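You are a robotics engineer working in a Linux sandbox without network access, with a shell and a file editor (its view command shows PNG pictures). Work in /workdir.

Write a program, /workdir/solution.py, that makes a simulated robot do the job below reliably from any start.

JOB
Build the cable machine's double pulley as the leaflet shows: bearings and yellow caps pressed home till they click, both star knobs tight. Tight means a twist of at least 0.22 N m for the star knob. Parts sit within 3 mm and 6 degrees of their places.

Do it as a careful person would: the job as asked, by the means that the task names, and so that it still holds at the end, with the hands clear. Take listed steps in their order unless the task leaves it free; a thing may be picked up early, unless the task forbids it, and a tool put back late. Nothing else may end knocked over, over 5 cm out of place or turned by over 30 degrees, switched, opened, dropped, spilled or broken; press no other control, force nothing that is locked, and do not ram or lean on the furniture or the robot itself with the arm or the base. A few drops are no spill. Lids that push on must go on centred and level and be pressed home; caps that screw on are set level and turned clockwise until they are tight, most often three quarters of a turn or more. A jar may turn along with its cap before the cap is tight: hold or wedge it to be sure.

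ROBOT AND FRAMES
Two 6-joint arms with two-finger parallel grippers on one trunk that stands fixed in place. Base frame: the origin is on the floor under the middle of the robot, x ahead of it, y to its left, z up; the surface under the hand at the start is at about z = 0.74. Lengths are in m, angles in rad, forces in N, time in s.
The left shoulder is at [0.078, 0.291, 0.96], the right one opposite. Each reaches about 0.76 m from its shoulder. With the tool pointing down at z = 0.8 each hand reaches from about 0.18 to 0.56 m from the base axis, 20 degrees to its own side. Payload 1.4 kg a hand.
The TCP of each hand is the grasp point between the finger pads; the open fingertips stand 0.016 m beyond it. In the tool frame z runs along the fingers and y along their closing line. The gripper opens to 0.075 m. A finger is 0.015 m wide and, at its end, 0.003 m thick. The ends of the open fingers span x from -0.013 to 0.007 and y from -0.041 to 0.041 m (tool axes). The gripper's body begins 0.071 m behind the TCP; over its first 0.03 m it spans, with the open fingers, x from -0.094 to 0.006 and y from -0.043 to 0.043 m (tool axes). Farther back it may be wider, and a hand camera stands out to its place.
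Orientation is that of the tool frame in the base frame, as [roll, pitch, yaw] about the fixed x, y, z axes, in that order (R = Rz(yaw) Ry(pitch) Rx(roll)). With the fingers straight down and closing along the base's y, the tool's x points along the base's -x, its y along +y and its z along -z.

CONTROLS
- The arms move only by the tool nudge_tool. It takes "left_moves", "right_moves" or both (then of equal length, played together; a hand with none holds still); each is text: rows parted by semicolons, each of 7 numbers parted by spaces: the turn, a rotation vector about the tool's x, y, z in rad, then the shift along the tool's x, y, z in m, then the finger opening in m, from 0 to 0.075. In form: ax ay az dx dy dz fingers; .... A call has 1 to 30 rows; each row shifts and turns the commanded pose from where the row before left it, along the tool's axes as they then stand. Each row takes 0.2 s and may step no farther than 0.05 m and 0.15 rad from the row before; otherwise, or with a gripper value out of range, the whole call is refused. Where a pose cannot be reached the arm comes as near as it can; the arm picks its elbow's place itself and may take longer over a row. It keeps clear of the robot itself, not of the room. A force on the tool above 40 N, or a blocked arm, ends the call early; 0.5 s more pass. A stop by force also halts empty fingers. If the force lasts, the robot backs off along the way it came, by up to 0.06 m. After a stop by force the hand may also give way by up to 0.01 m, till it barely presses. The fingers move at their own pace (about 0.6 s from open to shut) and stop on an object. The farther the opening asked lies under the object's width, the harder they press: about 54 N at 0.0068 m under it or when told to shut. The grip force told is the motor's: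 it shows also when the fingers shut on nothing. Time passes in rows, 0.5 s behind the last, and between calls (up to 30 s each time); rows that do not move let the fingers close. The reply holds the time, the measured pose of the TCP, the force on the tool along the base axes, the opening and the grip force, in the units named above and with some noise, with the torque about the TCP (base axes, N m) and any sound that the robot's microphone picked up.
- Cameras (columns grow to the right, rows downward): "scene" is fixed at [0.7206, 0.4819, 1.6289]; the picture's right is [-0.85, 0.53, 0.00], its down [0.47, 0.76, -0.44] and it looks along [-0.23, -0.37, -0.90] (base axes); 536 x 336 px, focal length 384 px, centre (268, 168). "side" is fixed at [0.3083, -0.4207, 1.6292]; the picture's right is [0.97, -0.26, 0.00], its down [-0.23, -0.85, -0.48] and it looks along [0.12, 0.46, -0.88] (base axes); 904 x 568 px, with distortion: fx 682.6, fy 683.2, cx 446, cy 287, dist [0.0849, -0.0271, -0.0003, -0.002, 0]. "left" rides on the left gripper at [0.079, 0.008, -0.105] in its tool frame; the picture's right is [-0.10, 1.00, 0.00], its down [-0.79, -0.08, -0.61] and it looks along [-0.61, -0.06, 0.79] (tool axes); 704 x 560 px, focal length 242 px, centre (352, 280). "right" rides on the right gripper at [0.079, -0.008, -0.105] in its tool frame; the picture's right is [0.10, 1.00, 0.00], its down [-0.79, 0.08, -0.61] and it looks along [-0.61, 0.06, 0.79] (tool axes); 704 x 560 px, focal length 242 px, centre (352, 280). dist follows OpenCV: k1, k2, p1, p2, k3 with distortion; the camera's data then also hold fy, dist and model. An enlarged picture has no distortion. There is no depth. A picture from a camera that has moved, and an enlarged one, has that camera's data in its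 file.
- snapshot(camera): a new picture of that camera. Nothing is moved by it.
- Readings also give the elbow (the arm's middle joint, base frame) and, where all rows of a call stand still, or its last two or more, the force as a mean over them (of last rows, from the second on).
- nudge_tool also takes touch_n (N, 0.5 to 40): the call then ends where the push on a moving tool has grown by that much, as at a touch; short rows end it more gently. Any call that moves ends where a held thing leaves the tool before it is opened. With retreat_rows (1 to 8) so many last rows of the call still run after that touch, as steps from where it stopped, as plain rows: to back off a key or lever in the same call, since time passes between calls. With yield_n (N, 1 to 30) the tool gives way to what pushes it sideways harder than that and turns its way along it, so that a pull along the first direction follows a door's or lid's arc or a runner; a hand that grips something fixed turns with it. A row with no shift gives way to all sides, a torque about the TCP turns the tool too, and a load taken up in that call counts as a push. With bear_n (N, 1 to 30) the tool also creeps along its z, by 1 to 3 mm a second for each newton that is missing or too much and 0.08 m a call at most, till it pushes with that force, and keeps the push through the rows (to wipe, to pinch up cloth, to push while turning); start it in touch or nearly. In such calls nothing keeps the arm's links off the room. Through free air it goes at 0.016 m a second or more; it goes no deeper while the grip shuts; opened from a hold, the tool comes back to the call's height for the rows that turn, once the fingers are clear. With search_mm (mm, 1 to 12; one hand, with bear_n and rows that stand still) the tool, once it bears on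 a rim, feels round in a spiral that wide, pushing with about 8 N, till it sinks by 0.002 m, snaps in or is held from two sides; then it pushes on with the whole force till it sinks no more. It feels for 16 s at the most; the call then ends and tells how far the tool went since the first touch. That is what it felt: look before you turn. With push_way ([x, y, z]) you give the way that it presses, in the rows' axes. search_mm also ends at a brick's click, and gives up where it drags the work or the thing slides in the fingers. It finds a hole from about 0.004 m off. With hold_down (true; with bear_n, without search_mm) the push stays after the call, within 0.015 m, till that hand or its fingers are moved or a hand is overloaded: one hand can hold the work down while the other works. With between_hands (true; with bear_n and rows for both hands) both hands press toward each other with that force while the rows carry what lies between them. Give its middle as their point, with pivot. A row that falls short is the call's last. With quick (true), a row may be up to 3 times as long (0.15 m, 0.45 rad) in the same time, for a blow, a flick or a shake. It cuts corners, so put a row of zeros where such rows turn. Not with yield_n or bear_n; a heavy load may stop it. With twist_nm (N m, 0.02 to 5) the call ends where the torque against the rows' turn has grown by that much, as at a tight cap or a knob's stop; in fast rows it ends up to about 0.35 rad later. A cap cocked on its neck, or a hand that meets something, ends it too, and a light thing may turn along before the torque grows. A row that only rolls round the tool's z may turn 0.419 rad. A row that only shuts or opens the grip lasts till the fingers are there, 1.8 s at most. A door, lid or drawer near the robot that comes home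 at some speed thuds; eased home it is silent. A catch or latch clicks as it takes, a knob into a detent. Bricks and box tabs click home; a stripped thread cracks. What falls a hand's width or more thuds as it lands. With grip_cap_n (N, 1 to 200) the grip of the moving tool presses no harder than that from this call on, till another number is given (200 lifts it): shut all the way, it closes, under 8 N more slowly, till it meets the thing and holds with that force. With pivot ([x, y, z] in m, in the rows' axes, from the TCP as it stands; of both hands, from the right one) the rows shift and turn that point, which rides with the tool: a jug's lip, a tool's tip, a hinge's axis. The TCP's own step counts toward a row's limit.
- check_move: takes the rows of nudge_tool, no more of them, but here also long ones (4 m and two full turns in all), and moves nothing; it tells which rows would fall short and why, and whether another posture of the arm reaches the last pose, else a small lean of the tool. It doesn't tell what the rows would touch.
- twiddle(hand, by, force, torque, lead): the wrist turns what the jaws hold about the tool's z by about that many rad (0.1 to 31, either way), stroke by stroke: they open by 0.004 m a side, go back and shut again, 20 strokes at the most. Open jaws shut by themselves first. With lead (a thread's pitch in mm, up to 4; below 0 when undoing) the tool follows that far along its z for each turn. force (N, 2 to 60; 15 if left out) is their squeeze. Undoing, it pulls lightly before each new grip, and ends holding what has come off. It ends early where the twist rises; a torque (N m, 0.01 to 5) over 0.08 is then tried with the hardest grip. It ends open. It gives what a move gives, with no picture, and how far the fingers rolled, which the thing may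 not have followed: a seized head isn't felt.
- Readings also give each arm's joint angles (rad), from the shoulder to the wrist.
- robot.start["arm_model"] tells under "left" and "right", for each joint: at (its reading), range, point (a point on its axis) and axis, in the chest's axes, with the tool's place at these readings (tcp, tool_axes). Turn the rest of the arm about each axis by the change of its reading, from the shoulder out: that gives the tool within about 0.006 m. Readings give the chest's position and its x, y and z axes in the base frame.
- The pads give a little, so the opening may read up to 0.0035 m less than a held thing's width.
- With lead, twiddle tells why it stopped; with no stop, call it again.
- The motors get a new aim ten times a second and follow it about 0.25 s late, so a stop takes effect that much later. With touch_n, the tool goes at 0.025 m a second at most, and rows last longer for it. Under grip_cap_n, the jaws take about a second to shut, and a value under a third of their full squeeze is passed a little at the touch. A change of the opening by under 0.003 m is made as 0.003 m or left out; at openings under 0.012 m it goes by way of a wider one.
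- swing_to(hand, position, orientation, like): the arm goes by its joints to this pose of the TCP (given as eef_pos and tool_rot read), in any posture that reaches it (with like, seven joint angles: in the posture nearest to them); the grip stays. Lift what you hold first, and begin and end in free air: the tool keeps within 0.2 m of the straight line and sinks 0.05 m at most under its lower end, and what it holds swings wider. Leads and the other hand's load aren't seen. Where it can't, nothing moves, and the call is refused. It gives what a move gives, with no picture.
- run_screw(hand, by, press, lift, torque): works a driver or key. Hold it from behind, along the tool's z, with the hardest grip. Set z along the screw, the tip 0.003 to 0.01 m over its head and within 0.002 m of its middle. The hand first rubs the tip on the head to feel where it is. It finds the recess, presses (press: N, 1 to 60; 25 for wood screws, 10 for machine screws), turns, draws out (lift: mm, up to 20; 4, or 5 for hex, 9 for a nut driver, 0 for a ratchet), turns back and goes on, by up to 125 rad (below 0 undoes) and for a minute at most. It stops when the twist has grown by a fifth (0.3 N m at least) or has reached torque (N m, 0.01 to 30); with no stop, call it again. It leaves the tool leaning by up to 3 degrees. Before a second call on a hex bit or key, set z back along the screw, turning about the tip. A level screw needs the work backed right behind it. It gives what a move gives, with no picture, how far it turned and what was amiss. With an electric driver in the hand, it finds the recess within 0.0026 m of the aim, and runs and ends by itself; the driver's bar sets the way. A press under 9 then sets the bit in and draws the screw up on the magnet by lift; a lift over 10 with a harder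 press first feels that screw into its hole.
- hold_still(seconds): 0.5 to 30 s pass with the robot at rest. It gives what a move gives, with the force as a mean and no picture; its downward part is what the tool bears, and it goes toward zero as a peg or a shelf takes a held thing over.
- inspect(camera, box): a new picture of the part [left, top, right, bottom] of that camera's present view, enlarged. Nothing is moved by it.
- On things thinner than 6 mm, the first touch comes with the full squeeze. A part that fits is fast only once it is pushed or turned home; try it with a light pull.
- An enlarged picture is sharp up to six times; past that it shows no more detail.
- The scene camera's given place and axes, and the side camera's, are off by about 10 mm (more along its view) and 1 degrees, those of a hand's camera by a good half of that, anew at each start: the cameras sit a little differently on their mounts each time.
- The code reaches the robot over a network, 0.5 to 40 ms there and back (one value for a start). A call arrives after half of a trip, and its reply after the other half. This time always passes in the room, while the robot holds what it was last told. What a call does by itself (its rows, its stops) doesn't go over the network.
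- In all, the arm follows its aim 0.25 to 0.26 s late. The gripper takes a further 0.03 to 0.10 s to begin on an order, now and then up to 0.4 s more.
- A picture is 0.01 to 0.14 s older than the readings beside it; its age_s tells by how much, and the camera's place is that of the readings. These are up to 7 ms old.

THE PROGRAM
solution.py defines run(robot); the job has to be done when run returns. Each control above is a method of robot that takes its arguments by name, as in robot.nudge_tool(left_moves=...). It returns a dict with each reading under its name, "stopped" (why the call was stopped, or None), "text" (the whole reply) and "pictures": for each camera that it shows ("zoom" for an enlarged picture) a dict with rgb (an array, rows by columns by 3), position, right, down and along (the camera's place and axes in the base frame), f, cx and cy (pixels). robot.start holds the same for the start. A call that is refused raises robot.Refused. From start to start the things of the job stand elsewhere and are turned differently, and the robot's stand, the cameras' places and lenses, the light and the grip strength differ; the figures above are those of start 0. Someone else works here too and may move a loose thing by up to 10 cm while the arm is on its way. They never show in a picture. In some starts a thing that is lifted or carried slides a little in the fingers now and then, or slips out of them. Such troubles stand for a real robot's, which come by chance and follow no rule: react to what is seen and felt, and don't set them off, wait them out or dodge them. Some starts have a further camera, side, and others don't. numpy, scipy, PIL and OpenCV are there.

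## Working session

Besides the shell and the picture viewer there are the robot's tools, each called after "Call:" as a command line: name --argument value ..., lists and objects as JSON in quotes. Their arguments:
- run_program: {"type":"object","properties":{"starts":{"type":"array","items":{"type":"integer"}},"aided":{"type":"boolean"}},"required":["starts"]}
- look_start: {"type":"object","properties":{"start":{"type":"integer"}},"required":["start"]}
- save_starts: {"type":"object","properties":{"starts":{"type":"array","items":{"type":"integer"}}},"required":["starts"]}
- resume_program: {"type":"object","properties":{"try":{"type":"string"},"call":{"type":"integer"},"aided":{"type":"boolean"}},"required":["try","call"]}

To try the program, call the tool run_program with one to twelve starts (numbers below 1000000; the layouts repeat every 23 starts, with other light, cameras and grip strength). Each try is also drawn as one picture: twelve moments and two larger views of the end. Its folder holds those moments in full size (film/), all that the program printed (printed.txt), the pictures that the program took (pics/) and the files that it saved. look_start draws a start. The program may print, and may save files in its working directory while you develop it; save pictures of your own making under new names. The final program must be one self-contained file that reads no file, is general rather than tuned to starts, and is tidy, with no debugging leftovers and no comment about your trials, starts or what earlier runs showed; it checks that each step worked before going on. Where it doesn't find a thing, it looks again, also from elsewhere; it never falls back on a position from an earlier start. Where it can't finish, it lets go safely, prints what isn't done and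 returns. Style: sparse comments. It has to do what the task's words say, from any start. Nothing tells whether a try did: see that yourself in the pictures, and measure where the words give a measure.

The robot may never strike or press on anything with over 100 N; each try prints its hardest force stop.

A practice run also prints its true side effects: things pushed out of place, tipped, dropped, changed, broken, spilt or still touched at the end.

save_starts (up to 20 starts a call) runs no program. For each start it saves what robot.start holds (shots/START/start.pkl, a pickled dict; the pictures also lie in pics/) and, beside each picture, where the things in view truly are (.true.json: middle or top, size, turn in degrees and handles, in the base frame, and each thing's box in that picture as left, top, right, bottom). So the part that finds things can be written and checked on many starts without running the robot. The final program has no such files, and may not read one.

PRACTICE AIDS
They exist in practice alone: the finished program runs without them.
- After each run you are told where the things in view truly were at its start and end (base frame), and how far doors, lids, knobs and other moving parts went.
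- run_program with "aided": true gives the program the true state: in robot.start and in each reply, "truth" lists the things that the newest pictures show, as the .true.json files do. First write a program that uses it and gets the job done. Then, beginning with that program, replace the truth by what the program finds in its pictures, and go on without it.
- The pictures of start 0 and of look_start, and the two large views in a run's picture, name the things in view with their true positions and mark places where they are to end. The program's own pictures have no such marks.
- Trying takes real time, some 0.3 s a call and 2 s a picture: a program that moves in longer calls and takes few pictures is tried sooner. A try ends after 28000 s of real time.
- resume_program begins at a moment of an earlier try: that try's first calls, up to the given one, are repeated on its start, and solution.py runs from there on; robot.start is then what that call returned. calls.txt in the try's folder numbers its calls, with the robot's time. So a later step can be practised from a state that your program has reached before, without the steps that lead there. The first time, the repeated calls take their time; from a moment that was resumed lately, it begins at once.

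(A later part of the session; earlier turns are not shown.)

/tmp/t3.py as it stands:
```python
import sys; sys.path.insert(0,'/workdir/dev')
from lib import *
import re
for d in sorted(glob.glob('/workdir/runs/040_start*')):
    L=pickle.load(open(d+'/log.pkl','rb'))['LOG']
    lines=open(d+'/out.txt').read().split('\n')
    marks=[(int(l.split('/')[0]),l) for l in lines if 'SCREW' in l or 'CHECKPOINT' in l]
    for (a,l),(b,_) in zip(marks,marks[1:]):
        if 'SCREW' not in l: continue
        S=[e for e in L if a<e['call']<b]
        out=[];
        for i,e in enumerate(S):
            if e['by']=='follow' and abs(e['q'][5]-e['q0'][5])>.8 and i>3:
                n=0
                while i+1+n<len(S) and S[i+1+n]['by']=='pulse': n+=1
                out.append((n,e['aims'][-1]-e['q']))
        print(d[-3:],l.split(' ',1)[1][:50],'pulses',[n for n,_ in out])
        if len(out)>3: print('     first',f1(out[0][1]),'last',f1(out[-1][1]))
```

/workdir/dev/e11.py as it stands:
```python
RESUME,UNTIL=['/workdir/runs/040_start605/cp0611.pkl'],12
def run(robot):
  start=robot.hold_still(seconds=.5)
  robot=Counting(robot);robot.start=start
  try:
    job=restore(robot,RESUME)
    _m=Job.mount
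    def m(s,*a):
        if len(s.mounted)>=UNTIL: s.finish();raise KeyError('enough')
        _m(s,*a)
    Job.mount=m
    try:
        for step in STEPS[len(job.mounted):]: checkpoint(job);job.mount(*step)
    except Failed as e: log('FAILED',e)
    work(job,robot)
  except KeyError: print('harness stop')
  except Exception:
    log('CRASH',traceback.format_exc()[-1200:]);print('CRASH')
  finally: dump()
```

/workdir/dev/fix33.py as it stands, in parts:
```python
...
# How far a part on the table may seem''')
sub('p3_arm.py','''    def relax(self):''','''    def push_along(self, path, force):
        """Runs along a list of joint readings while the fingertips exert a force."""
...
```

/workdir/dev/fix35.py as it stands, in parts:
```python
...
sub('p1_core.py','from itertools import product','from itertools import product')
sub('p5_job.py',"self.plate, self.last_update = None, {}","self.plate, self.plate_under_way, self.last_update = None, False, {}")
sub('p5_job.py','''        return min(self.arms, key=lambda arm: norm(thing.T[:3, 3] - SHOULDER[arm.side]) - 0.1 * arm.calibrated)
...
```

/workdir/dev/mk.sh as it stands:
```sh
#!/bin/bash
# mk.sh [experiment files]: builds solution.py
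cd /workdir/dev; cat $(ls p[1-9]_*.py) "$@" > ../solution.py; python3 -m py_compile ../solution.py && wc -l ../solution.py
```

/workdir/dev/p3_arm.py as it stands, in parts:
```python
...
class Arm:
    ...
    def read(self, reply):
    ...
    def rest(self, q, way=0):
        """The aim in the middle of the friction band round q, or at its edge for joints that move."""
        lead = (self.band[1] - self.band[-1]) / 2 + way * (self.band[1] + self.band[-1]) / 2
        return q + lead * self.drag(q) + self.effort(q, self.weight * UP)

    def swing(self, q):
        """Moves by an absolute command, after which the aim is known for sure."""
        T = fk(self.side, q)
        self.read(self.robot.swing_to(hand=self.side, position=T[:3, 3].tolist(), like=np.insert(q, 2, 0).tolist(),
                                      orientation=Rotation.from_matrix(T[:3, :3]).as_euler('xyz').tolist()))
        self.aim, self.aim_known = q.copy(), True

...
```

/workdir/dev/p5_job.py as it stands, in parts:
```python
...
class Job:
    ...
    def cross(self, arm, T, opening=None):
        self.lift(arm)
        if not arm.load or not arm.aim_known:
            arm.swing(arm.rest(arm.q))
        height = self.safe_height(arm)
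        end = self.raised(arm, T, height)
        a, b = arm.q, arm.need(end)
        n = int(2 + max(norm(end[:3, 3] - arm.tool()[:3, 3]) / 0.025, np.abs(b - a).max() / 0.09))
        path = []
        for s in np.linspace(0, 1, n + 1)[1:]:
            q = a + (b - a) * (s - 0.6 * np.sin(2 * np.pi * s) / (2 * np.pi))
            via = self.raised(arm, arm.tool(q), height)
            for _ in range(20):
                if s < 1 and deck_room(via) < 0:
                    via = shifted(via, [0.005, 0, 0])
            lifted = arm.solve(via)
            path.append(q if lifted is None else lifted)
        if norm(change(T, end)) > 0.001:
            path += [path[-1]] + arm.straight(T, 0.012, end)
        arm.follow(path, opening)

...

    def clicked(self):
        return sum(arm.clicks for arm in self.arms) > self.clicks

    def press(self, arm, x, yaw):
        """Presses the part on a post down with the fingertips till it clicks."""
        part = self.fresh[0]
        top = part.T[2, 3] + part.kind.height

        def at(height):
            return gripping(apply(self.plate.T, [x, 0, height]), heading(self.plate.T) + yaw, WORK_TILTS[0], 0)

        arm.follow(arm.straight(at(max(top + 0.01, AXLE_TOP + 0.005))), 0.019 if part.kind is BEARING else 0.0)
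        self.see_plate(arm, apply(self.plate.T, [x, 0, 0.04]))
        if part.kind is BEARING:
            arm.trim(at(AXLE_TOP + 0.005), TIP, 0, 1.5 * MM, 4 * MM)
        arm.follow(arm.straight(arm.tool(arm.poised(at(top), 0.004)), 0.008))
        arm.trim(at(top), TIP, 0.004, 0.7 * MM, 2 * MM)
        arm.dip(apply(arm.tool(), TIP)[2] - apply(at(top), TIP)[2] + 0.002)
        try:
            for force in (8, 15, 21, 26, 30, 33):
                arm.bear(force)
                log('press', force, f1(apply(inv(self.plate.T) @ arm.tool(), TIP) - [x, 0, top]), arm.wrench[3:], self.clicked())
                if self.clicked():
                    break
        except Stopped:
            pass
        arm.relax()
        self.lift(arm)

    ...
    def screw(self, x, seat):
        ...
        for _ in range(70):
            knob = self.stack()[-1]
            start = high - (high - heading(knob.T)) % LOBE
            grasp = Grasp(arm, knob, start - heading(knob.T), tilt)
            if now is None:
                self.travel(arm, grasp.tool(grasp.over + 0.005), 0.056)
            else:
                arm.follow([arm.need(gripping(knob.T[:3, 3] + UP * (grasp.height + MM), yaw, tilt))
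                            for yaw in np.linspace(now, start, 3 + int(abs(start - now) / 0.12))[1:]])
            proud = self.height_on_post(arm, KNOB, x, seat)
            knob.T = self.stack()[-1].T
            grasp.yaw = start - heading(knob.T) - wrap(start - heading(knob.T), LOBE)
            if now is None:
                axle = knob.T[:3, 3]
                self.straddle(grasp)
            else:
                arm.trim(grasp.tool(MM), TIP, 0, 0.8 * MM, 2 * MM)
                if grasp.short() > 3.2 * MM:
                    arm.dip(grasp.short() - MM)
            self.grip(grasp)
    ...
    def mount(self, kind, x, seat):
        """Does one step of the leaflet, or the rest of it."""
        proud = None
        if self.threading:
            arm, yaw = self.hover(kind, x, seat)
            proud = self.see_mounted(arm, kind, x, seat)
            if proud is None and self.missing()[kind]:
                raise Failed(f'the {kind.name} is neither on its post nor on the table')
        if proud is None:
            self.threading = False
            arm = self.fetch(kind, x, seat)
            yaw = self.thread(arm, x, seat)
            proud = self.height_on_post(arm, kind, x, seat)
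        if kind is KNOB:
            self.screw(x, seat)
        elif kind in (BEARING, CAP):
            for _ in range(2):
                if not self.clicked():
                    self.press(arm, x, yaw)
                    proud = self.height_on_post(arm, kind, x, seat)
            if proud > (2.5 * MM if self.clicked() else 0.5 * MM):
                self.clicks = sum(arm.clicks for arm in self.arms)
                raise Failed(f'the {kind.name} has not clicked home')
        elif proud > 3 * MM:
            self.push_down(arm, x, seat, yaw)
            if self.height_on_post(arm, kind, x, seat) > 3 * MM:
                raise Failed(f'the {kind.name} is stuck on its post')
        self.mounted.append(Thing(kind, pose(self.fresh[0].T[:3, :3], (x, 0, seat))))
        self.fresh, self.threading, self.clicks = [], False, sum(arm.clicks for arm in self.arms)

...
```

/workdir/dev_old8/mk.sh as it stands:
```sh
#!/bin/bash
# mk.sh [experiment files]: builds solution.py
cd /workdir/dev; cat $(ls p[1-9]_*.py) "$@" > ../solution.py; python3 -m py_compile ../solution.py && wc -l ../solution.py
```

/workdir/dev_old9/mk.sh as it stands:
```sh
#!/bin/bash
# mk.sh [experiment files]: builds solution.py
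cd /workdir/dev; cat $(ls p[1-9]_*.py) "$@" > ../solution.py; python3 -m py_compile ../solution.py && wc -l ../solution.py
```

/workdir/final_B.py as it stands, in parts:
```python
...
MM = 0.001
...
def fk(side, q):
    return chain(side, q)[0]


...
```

```bash
cd /workdir/dev; cat ed.py; python3 - <<'E'
import re
def sub(f,a,b):
    s=open(f).read(); assert s.count(a)==1,(s.count(a),a); open(f,'w').write(s.replace(a,b))
sub('p3_arm.py','''    def swing(self, q):
        """Moves by an absolute command, after which the aim is known for sure."""
        T = fk(self.side, q)
''','''    def settle(self):
        """Holds the pose by an absolute command, since row by row the true aim drifts from the reckoned one."""
        q = self.rest(self.q)
        T = fk(self.side, q)
''')
sub('p3_arm.py',"self.aim, self.aim_known = q.copy(), True","self.aim, self.aim_known = q, True")
sub('p5_job.py',"arm.swing(arm.rest(arm.q))","arm.settle()")
sub('p5_job.py','''                            for yaw in np.linspace(now, start, 3 + int(abs(start - now) / 0.12))[1:]])
''','''                            for yaw in np.linspace(now, start, 3 + int(abs(start - now) / 0.12))[1:]])
                with suppress(self.robot.Refused):
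                    arm.settle()
''')
sub('p5_job.py','''    def clicked(self):
        return sum(arm.clicks for arm in self.arms) > self.clicks
''','''    def clicked(self):
        """Whether a click has been heard since the last step was finished."""
        return sum(arm.clicks for arm in self.arms) > self.clicks
''')
sub('p5_job.py','''        part = self.fresh[0]
        top = part.T''','''        part, clicks = self.fresh[0], arm.clicks
        top = part.T''')
sub('p5_job.py','''                if self.clicked():
                    break
''','''                if arm.clicks > clicks:
                    break
''')
sub('p5_job.py','''                if not self.clicked():
                    self.press(arm, x, yaw)
''','''                if not self.clicked() or proud > 2.5 * MM:
                    self.press(arm, x, yaw)
''')
sub('p5_job.py','''            if proud > (2.5 * MM if self.clicked() else 0.5 * MM):
                self.clicks = sum(arm.clicks for arm in self.arms)
''','''            if proud > (3 * MM if self.clicked() else 0.5 * MM):
''')
E
grep -n "\.swing(" p*.py; grep -h "CHECKPOINT 1[2-6]\|FAILED" ../runs/040_start611/out.txt; for d in ../runs/040_start*; do grep -h "mounted bearing" $d/out.txt | awk '{printf "%s ",$10}'; echo; done;  for d in ../runs/040_start*; do grep -h "mounted star\|CHECKPOINT 1[34]\|FAILED" $d/out.txt | grep -B1 "CHECKPOINT\|FAILED" | grep mounted | awk '{printf "q%s %s ",$6,$11}'; echo; done
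```

```text
def sub(f,a,b,n=1):
    s=open(f).read(); assert s.count(a)>=1,(f,a); s=s.replace(a,b) if n==0 else s.replace(a,b,n); open(f,'w').write(s)
def between(f,a,b,new):
    s=open(f).read(); i=s.index(a); j=s.index(b,i) if b else len(s); open(f,'w').write(s[:i]+new+s[j:])
485/107 FAILED stopped in row 10 (right hand): the held thing left the tool; the commanded pose is now the measured one ['mount', 'thread', 'travel', 'cross', 'follow', '_logged', 'play']
539/117 CHECKPOINT 12 sim 851 real 1074 cpu 51
903/143 CHECKPOINT 13 sim 1474 real 2482 cpu 64
907/144 FAILED the star knob is not where it was ['mount', 'fetch', 'pick', 'reach_for', 'measure', 'see_thing']
922/146 CHECKPOINT 13 sim 1503 real 2511 cpu 74
1322/176 CHECKPOINT 14 sim 2217 real 4009 cpu 125
1356/185 CHECKPOINT 15 sim 2270 real 4094 cpu 127
1420/195 CHECKPOINT 16 sim 2356 real 4196 cpu 129
2.0] 0.3] 1.5] 0.5] 
1.6] 0.5] 1.4] 0.3] 
1.9] 0.8] 2.7] 0.2] 
1.6] 0.3] 2.1] 0.5] 
2.1] 0.6] 2.3] 0.4] 
2.2] 0.6] 2.3] 0.5] 
1.7] 0.3] 1.8] 0.4] 
1.7] 0.2] 2.3] 0.6] 
1.6] 0.1] 2.1] 0.6] 
2.2] 0.0] 1.9] 0.5] 
2.2] 0.1] 2.1] -0.0] 
38.8] 2.3] 0.5] 2.8] 0.5] 
q0.60 -0.5] q0.69 -1.0] 
q0.71 -1.3] q0.78 -0.9] 
q0.79 -1.2] q0.70 -0.8] 
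q0.77 -0.7] q0.74 -0.8] 

q0.65 -0.0] q0.79 -2.4] 
q0.77 -0.6] q0.75 -1.5] 
q0.68 -1.2] q0.70 -1.4] 
q0.82 -1.6] q0.73 -1.1] q0.69 -1.4] 
q0.65 2.4] q0.69 -0.3] q0.78 0.3] 
q0.76 -1.1] q0.75 -0.3] 
q0.73 -0.6] q0.65 -0.7] 
```

```bash
cd /workdir/dev; sed -i "1s#.*#RESUME,UNTIL=['/workdir/runs/040_start611/cp0922.pkl'],16#" e11.py; ./mk.sh hooks.py e11.py; sed -n 918,925p ../runs/040_start611/calls.txt
```

```text
2330 ../solution.py
918 1493.9 s inspect
919 1493.9 s inspect
920 1497.6 s swing_to
921 1503.2 s nudge_tool
922 1503.2 s inspect
923 1507.0 s swing_to
924 1512.6 s nudge_tool
925 1513.3 s swing_to
```

Call:
resume_program --try "040_start611" --call 922

```text
start 611: the program ran to its end; ended at 2301 s after 443 calls; force stops 0; side effects: none; picture: runs/044_start611/film.png
truly, at the start (base frame, m): axle plate middle [0.502, 0.08, 0.77], turned -75.0 degrees; axle spacer middle [0.589, 0.144, 0.744], turned 76.0 degrees; axle spacer middle [0.448, 0.209, 0.744], turned -160.0 degrees; cable sheave middle [0.635, 0.207, 0.749], turned 72.0 degrees; axle spacer middle [0.297, 0.185, 0.744], turned -96.0 degrees; axle spacer middle [0.35, 0.228, 0.744], turned 64.0 degrees; cable sheave middle [0.525, 0.287, 0.749], turned -71.0 degrees; guard sleeve middle [0.413, 0.037, 0.757], turned -101.0 degrees; guard sleeve middle [0.368, 0.034, 0.757], turned -105.0 degrees; guard sleeve middle [0.495, -0.162, 0.757], turned -101.0 degrees; cover plate middle [0.612, 0.014, 0.756], turned -97.0 degrees; ball bearing middle [0.55, 0.411, 0.744], turned -72.0 degrees; star knob middle [0.442, -0.237, 0.752], turned -17.0 degrees; ball bearing middle [0.496, 0.372, 0.744], turned -73.0 degrees; star knob middle [0.648, -0.4, 0.752],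 turned -174.0 degrees; post cap middle [0.323, -0.02, 0.747], turned 41.0 degrees
truly, at the end (base frame, m): axle plate middle [0.258, 0.002, 0.77], turned -89.0 degrees; axle spacer middle [0.258, -0.039, 0.775], turned 2.0 degrees; axle spacer middle [0.258, -0.04, 0.749], turned 130.0 degrees; cable sheave middle [0.258, -0.039, 0.762], turned 15.0 degrees; axle spacer middle [0.257, 0.043, 0.775], turned -66.0 degrees; axle spacer middle [0.257, 0.042, 0.749], turned -13.0 degrees; cable sheave middle [0.257, 0.043, 0.762], turned -160.0 degrees; guard sleeve middle [0.257, 0.083, 0.762], turned -55.0 degrees; guard sleeve middle [0.26, -0.079, 0.762], turned -149.0 degrees; guard sleeve middle [0.258, 0.002, 0.762], turned -25.0 degrees; cover plate middle [0.258, 0.003, 0.782], turned -89.0 degrees; ball bearing middle [0.257, 0.043, 0.766], turned -175.0 degrees; star knob middle [0.257, 0.043, 0.796], turned 53.0 degrees; ball bearing middle [0.258, -0.039, 0.766], turned -173.0 degrees; star knob middle [0.258, -0.039, 0.796], turned -89.0 degrees; post cap middle [0.323, -0.02, 0.747], turned 41.0 degrees
harness stop
```

```bash
cd /workdir/dev; sed -i 's#040_start#044_start#' /tmp/t3.py; python3 /tmp/t3.py; grep -v "twist\|plate right\|grip w" ../runs/044_start611/out.txt | cut -c1-140 | tail -90
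```

```text
611 SCREW right [  6.     -57.4366  87.5634] pulses [1, 1, 2, 2, 1, 1, 1, 1, 1, 1, 1, 1, 2, 1, 1, 4, 3, 1]
     first [1.3 -2.6 1.2 3.1 1.4 -5.1] last [-2.8 -5.0 1.5 5.0 -2.3 -4.4]
976/9 aligned [0.0 0.0 -0.4] [0.1 -0.4 -1.2 -1.0] [-1.7 1.1 3.3]
977/9 dipped [0.5 -0.7 -1.5]
978/9 felt [1.7 -0.4 -5.7] [ 0.1 -0.5 -0.3]
979/9 sunk [0.4 -0.4 8.1] [-1.1 -3.4  7.8]
983/10 mounted star knob q 0.87 n 97 [0.0 -0.4 8.6] [2.1 5.0 1000.0]
983/10 SCREW right [  6.     -57.4366  87.5634]
987/11 mounted star knob q 0.71 n 77 [-0.1 -0.1 7.6] [3.7 2.0 1000.0]
991/11 short [1.1]
991/11 at [1.7 -3.4 13.6]
1001/12 mounted star knob q 0.73 n 81 [-0.0 -0.1 7.3] [0.5 2.8 1000.0]
1002/12 at [2.4 4.0 14.8]
1013/13 mounted star knob q 0.72 n 79 [-0.0 -0.1 6.9] [2.5 3.0 1000.0]
1014/13 at [-4.4 0.0 15.0]
1025/14 mounted star knob q 0.68 n 75 [0.0 0.0 6.5] [1.5 1.5 1000.0]
1027/14 at [2.0 -3.8 15.1]
1038/15 mounted star knob q 0.72 n 80 [-0.0 -0.1 5.9] [2.4 3.3 1000.0]
1040/15 at [1.9 3.7 14.1]
1051/16 mounted star knob q 0.75 n 83 [-0.0 -0.1 5.4] [3.7 3.4 1000.0]
1052/16 at [-4.4 0.2 14.4]
1063/17 mounted star knob q 0.69 n 76 [-0.0 -0.1 4.9] [2.0 4.6 1000.0]
1064/17 at [2.5 -3.6 14.3]
1075/18 mounted star knob q 0.76 n 84 [0.0 -0.0 4.4] [1.4 4.4 1000.0]
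1076/18 at [1.7 3.5 14.3]
1087/19 mounted star knob q 0.73 n 80 [-0.0 -0.1 3.8] [4.2 4.1 1000.0]
1088/19 at [-5.1 -0.1 14.1]
1099/20 mounted star knob q 0.76 n 84 [-0.0 -0.1 3.3] [4.9 4.8 1000.0]
1100/20 at [2.1 -4.2 14.5]
1111/21 mounted star knob q 0.69 n 77 [-0.0 -0.1 2.9] [2.2 1.5 1000.0]
1112/21 at [2.2 4.5 14.1]
1123/22 mounted star knob q 0.74 n 82 [-0.0 -0.0 2.5] [-0.9 0.8 1000.0]
1124/22 at [-4.9 -0.0 12.7]
1135/23 mounted star knob q 0.71 n 78 [-0.0 -0.1 1.8] [3.4 1.9 1000.0]
1136/23 at [2.0 -3.0 15.4]
1148/24 mounted star knob q 0.72 n 80 [-0.0 -0.1 1.4] [0.5 2.4 1000.0]
1150/24 at [2.2 4.3 13.9]
1168/25 mounted star knob q 0.76 n 84 [-0.0 -0.0 1.1] [0.3 3.3 1000.0]
1169/25 at [-4.1 -0.2 14.5]
1187/26 mounted star knob q 0.68 n 76 [-0.0 -0.0 0.5] [4.5 0.6 1000.0]
1188/26 at [2.3 -2.9 14.9]
1206/27 mounted star knob q 0.68 n 76 [-0.0 -0.1 -0.0] [4.2 0.9 1000.0]
1210/27 at [2.0 3.0 14.3]
1228/28 mounted star knob q 0.70 n 78 [0.0 -0.0 -0.7] [1.5 4.3 1000.0]
1231/28 at [-4.1 -0.0 14.9]
1249/29 mounted star knob q 0.74 n 75 [-0.0 -0.0 -0.9] [3.6 1.3 1000.0]
1250/29 at [2.3 -3.4 15.3]
1265/30 mounted star knob q 0.71 n 75 [0.3 -0.1 -1.1] [-2.2 1.1 1000.0]
1265/30 CHECKPOINT 14 sim 2151 real 3413 cpu 53
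1265/30 PICK cap right yaw 45 tilt 16 [366.1 -17.6 740.0]
1268/31 thing cap q 0.93 n 85 [1.0 -1.1 0.2 0.2 -0.3 -2.8] [366.2 -17.9 737.2]
1270/32 thing cap q 0.91 n 83 [0.2 -0.6 -0.3 -0.2 -0.7 0.8] [366.0 -18.6 738.0]
1274/32 short [1.7]
1275/32 short [1.7]
1275/32 at [-2.0 -2.8 3.7]
1279/33 load cap q 0.98 n 59 [5.5 14.7 -1.4 -0.3 -0.1 0.1] w 13.7
1279/33 THREAD cap -0.081 cost 0.49 yaw 180 [3.7 -0.1 20.7] [-295.8 5.5 -955.2]
1282/35 load cap q 1.00 n 60 [-1.1 4.3 0.5 -0.0 0.0 0.1] w 13.7
1282/35 post q 0.38 n 16 [0.0 0.0 -0.0]
1289/37 aligned [0.0 0.0 -0.4] [-0.2 -0.0 0.3 -0.2] [-0.7 0.6 1.8]
1290/37 dipped [0.4 -0.6 -2.2]
1291/37 felt [0.5 -0.8 -3.1] [-0.1  0.5  1.1]
1292/37 felt [0.1 -1.1 -6.5] [0.  1.5 0.3]
1293/37 sunk [-0.2 -0.7 0.7] [-1.1 -2.   3.4]
1297/38 mounted cap q 0.96 n 77 [0.1 -0.7 1.0] [-1.3 2.7 1000.0]
1308/39 press 8 [0.9 -0.5 -0.2] [0.7 2.1 8.5] False
1309/39 press 15 [3.0 -1.5 -2.5] [ 1.2  1.2 16.8] False
1310/39    ! heard: snap
1310/39 press 21 [5.0 -3.0 -5.8] [-1.2  2.5 22.2] True
1313/40 mounted cap q 0.93 n 71 [0.0 -0.6 -0.3] [0.4 -1.7 1000.0]
1313/40 CHECKPOINT 15 sim 2222 real 3553 cpu 55
1313/40 PICK cap right yaw 15 tilt 24 [610.0 -169.6 740.0]
1316/41 thing cap q 0.90 n 82 [-0.2 -1.6 65.1 -3.6 0.2 -5.6] [606.4 -169.3 734.4]
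1318/42 thing cap q 0.89 n 82 [-1.5 -0.1 -2.4 0.7 0.3 -1.1] [607.1 -169.0 733.3]
1325/42 short [3.1]
1326/42 short [3.1]
1326/42 at [-1.8 -2.2 5.1]
1330/43 load cap q 1.00 n 70 [7.1 7.7 -1.9 0.3 -0.1 -0.4] w 13.9
1330/43 THREAD cap 0.0 cost 0.69 yaw 180 [6.4 -0.1 21.2] [-419.0 4.7 -908.0]
1333/45 load cap q 0.99 n 71 [-2.5 8.8 1.3 1.2 -0.0 -1.6] w 13.9
1333/45 post q 0.55 n 22 [0.0 -0.0 -0.0]
1344/46 aligned [0.0 0.0 -0.4] [0.3 0.2 -0.9 -2.1] [-1.0 0.6 3.0]
1345/46 dipped [0.8 -0.8 -1.9]
1346/46 felt [0.4 -1.5 -5.8] [-0.7 -0.1 -1. ]
1347/46 sunk [-0.6 -0.8 1.5] [-0.7 -1.3  4.4]
1348/46 sunk [-0.7 -1.0 1.5] [ 0.1 -0.4  5.2]
1352/47 mounted cap q 0.76 n 60 [0.0 -0.6 2.2] [-0.4 -0.6 1000.0]
1357/48 press 8 [1.8 -1.5 -1.0] [-0.9  0.3  8.5] False
1358/48    ! heard: snap
1358/48 press 15 [3.6 -2.2 -3.5] [-0.3  1.3 16.4] True
1361/49 mounted cap q 0.88 n 81 [0.0 -0.7 0.5] [-1.4 -2.4 1000.0]
1361/49 CHECKPOINT 16 sim 2292 real 3649 cpu 56
```

View /workdir/runs/044_start611/film.png

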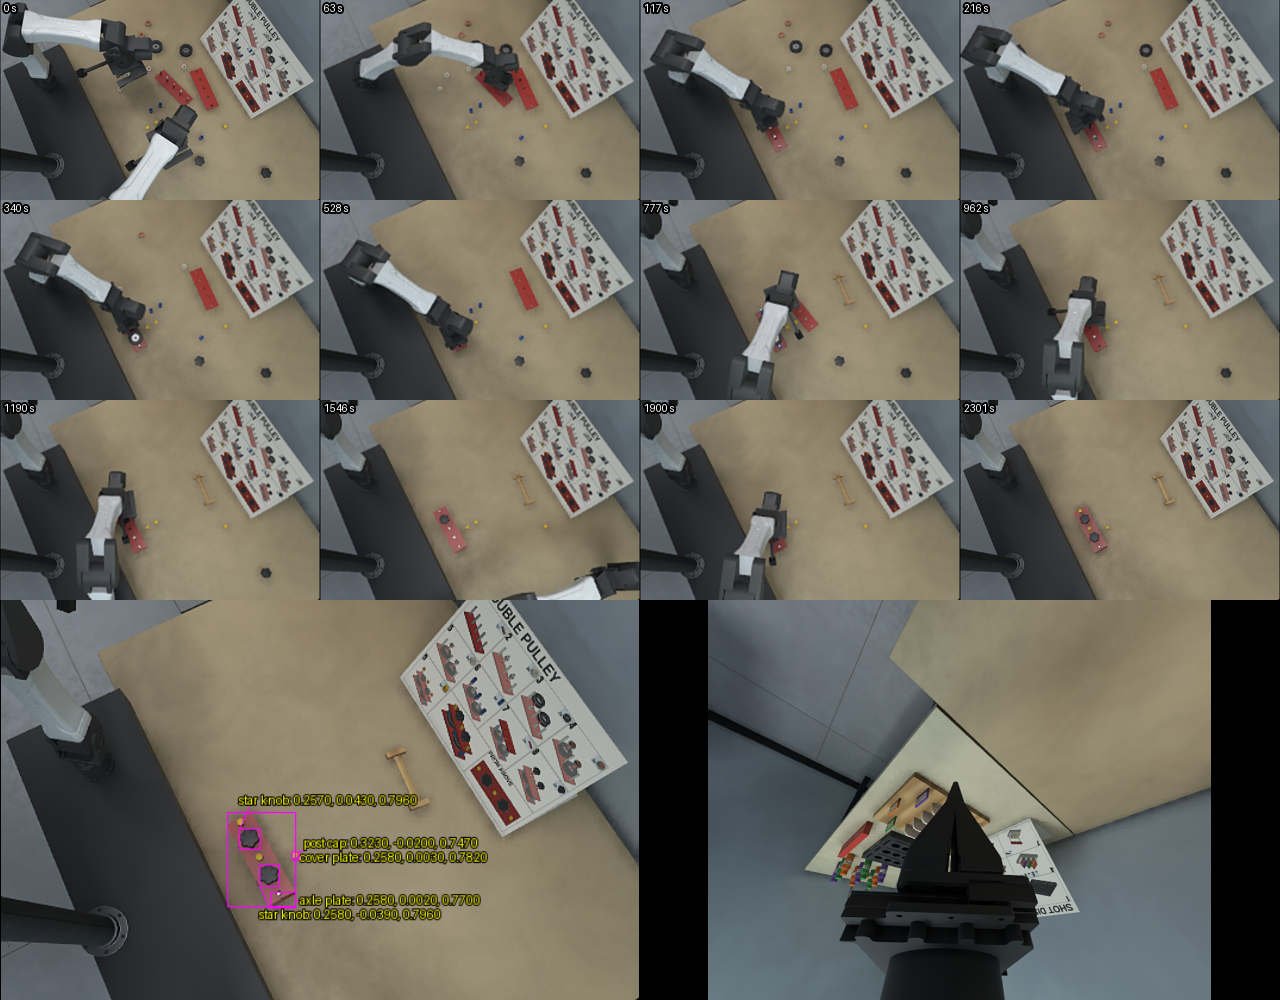

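```bash
cd /workdir/dev; python3 final.py /workdir/solution.py; cp /workdir/solution.py /workdir/final_C.py; cp -r /workdir/dev /workdir/dev_old12; cd ..; diff final_B.py final_C.py; python3 -m pyflakes solution.py 2>&1 | head; grep -n "log(\|checkpoint\|open(\|pickle\|truth" solution.py; tail -32 solution.py
```

```text
once: ['run']
undefined: set()
unused in leaflet_shape {'_eye'}
unused in shape {'_eye'}
2203 lines; >120: 57 >140: 0 max 134
666,667c666,668
<     def swing(self, q):
<         """Moves by an absolute command, after which the aim is known for sure."""
---
>     def settle(self):
>         """Holds the pose by an absolute command, since row by row the true aim drifts from the reckoned one."""
>         q = self.rest(self.q)
671c672
<         self.aim, self.aim_known = q.copy(), True
---
>         self.aim, self.aim_known = q, True
1218c1219
<             arm.swing(arm.rest(arm.q))
---
>             arm.settle()
2017a2019
>         """Whether a click has been heard since the last step was finished."""
2022c2024
<         part = self.fresh[0]
---
>         part, clicks = self.fresh[0], arm.clicks
2038c2040
<                 if self.clicked():
---
>                 if arm.clicks > clicks:
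2104a2107,2108
>                 with suppress(self.robot.Refused):
>                     arm.settle()
2157c2161
<                 if not self.clicked():
---
>                 if not self.clicked() or proud > 2.5 * MM:
2160,2161c2164
<             if proud > (2.5 * MM if self.clicked() else 0.5 * MM):
<                 self.clicks = sum(arm.clicks for arm in self.arms)
---
>             if proud > (3 * MM if self.clicked() else 0.5 * MM):
python3.13: No module named pyflakes
1052:        r, g, b = cv2.split(np.log(sample(cv2.GaussianBlur(view.rgb, (0, 0), 1), view.project(self.cells)) + np.float32(8)))
        self.fresh, self.threading, self.clicks = [], False, sum(arm.clicks for arm in self.arms)

    def build(self):
        self.free_hands()
        if self.plate_under_way:
            self.right_plate()
        self.survey()
        self.plate_under_way = False
        self.set_up()
        for step in STEPS[len(self.mounted):]:
            self.mount(*step)

    def finish(self):
        self.free_hands()
        for arm in self.arms:
            self.park(arm)


def run(robot):
    job = Job(robot)
    while len(job.mounted) < len(STEPS) and job.setbacks[len(job.mounted)] < 8:
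        try:
            job.build()
        except (Failed, robot.Refused) as reason:
            print('Setback:', reason)
            job.setbacks[len(job.mounted)] += 3 if isinstance(reason, Lost) else 1
    try:
        job.finish()
    except (Failed, robot.Refused) as reason:
        print('The hands are not parked:', reason)
    left = Counter(kind.name for kind, _, _ in STEPS[len(job.mounted):])
    print('Not mounted: ' + ', '.join(f'{n} x {name}' for name, n in left.items()) if left else 'The double pulley is built.')
```

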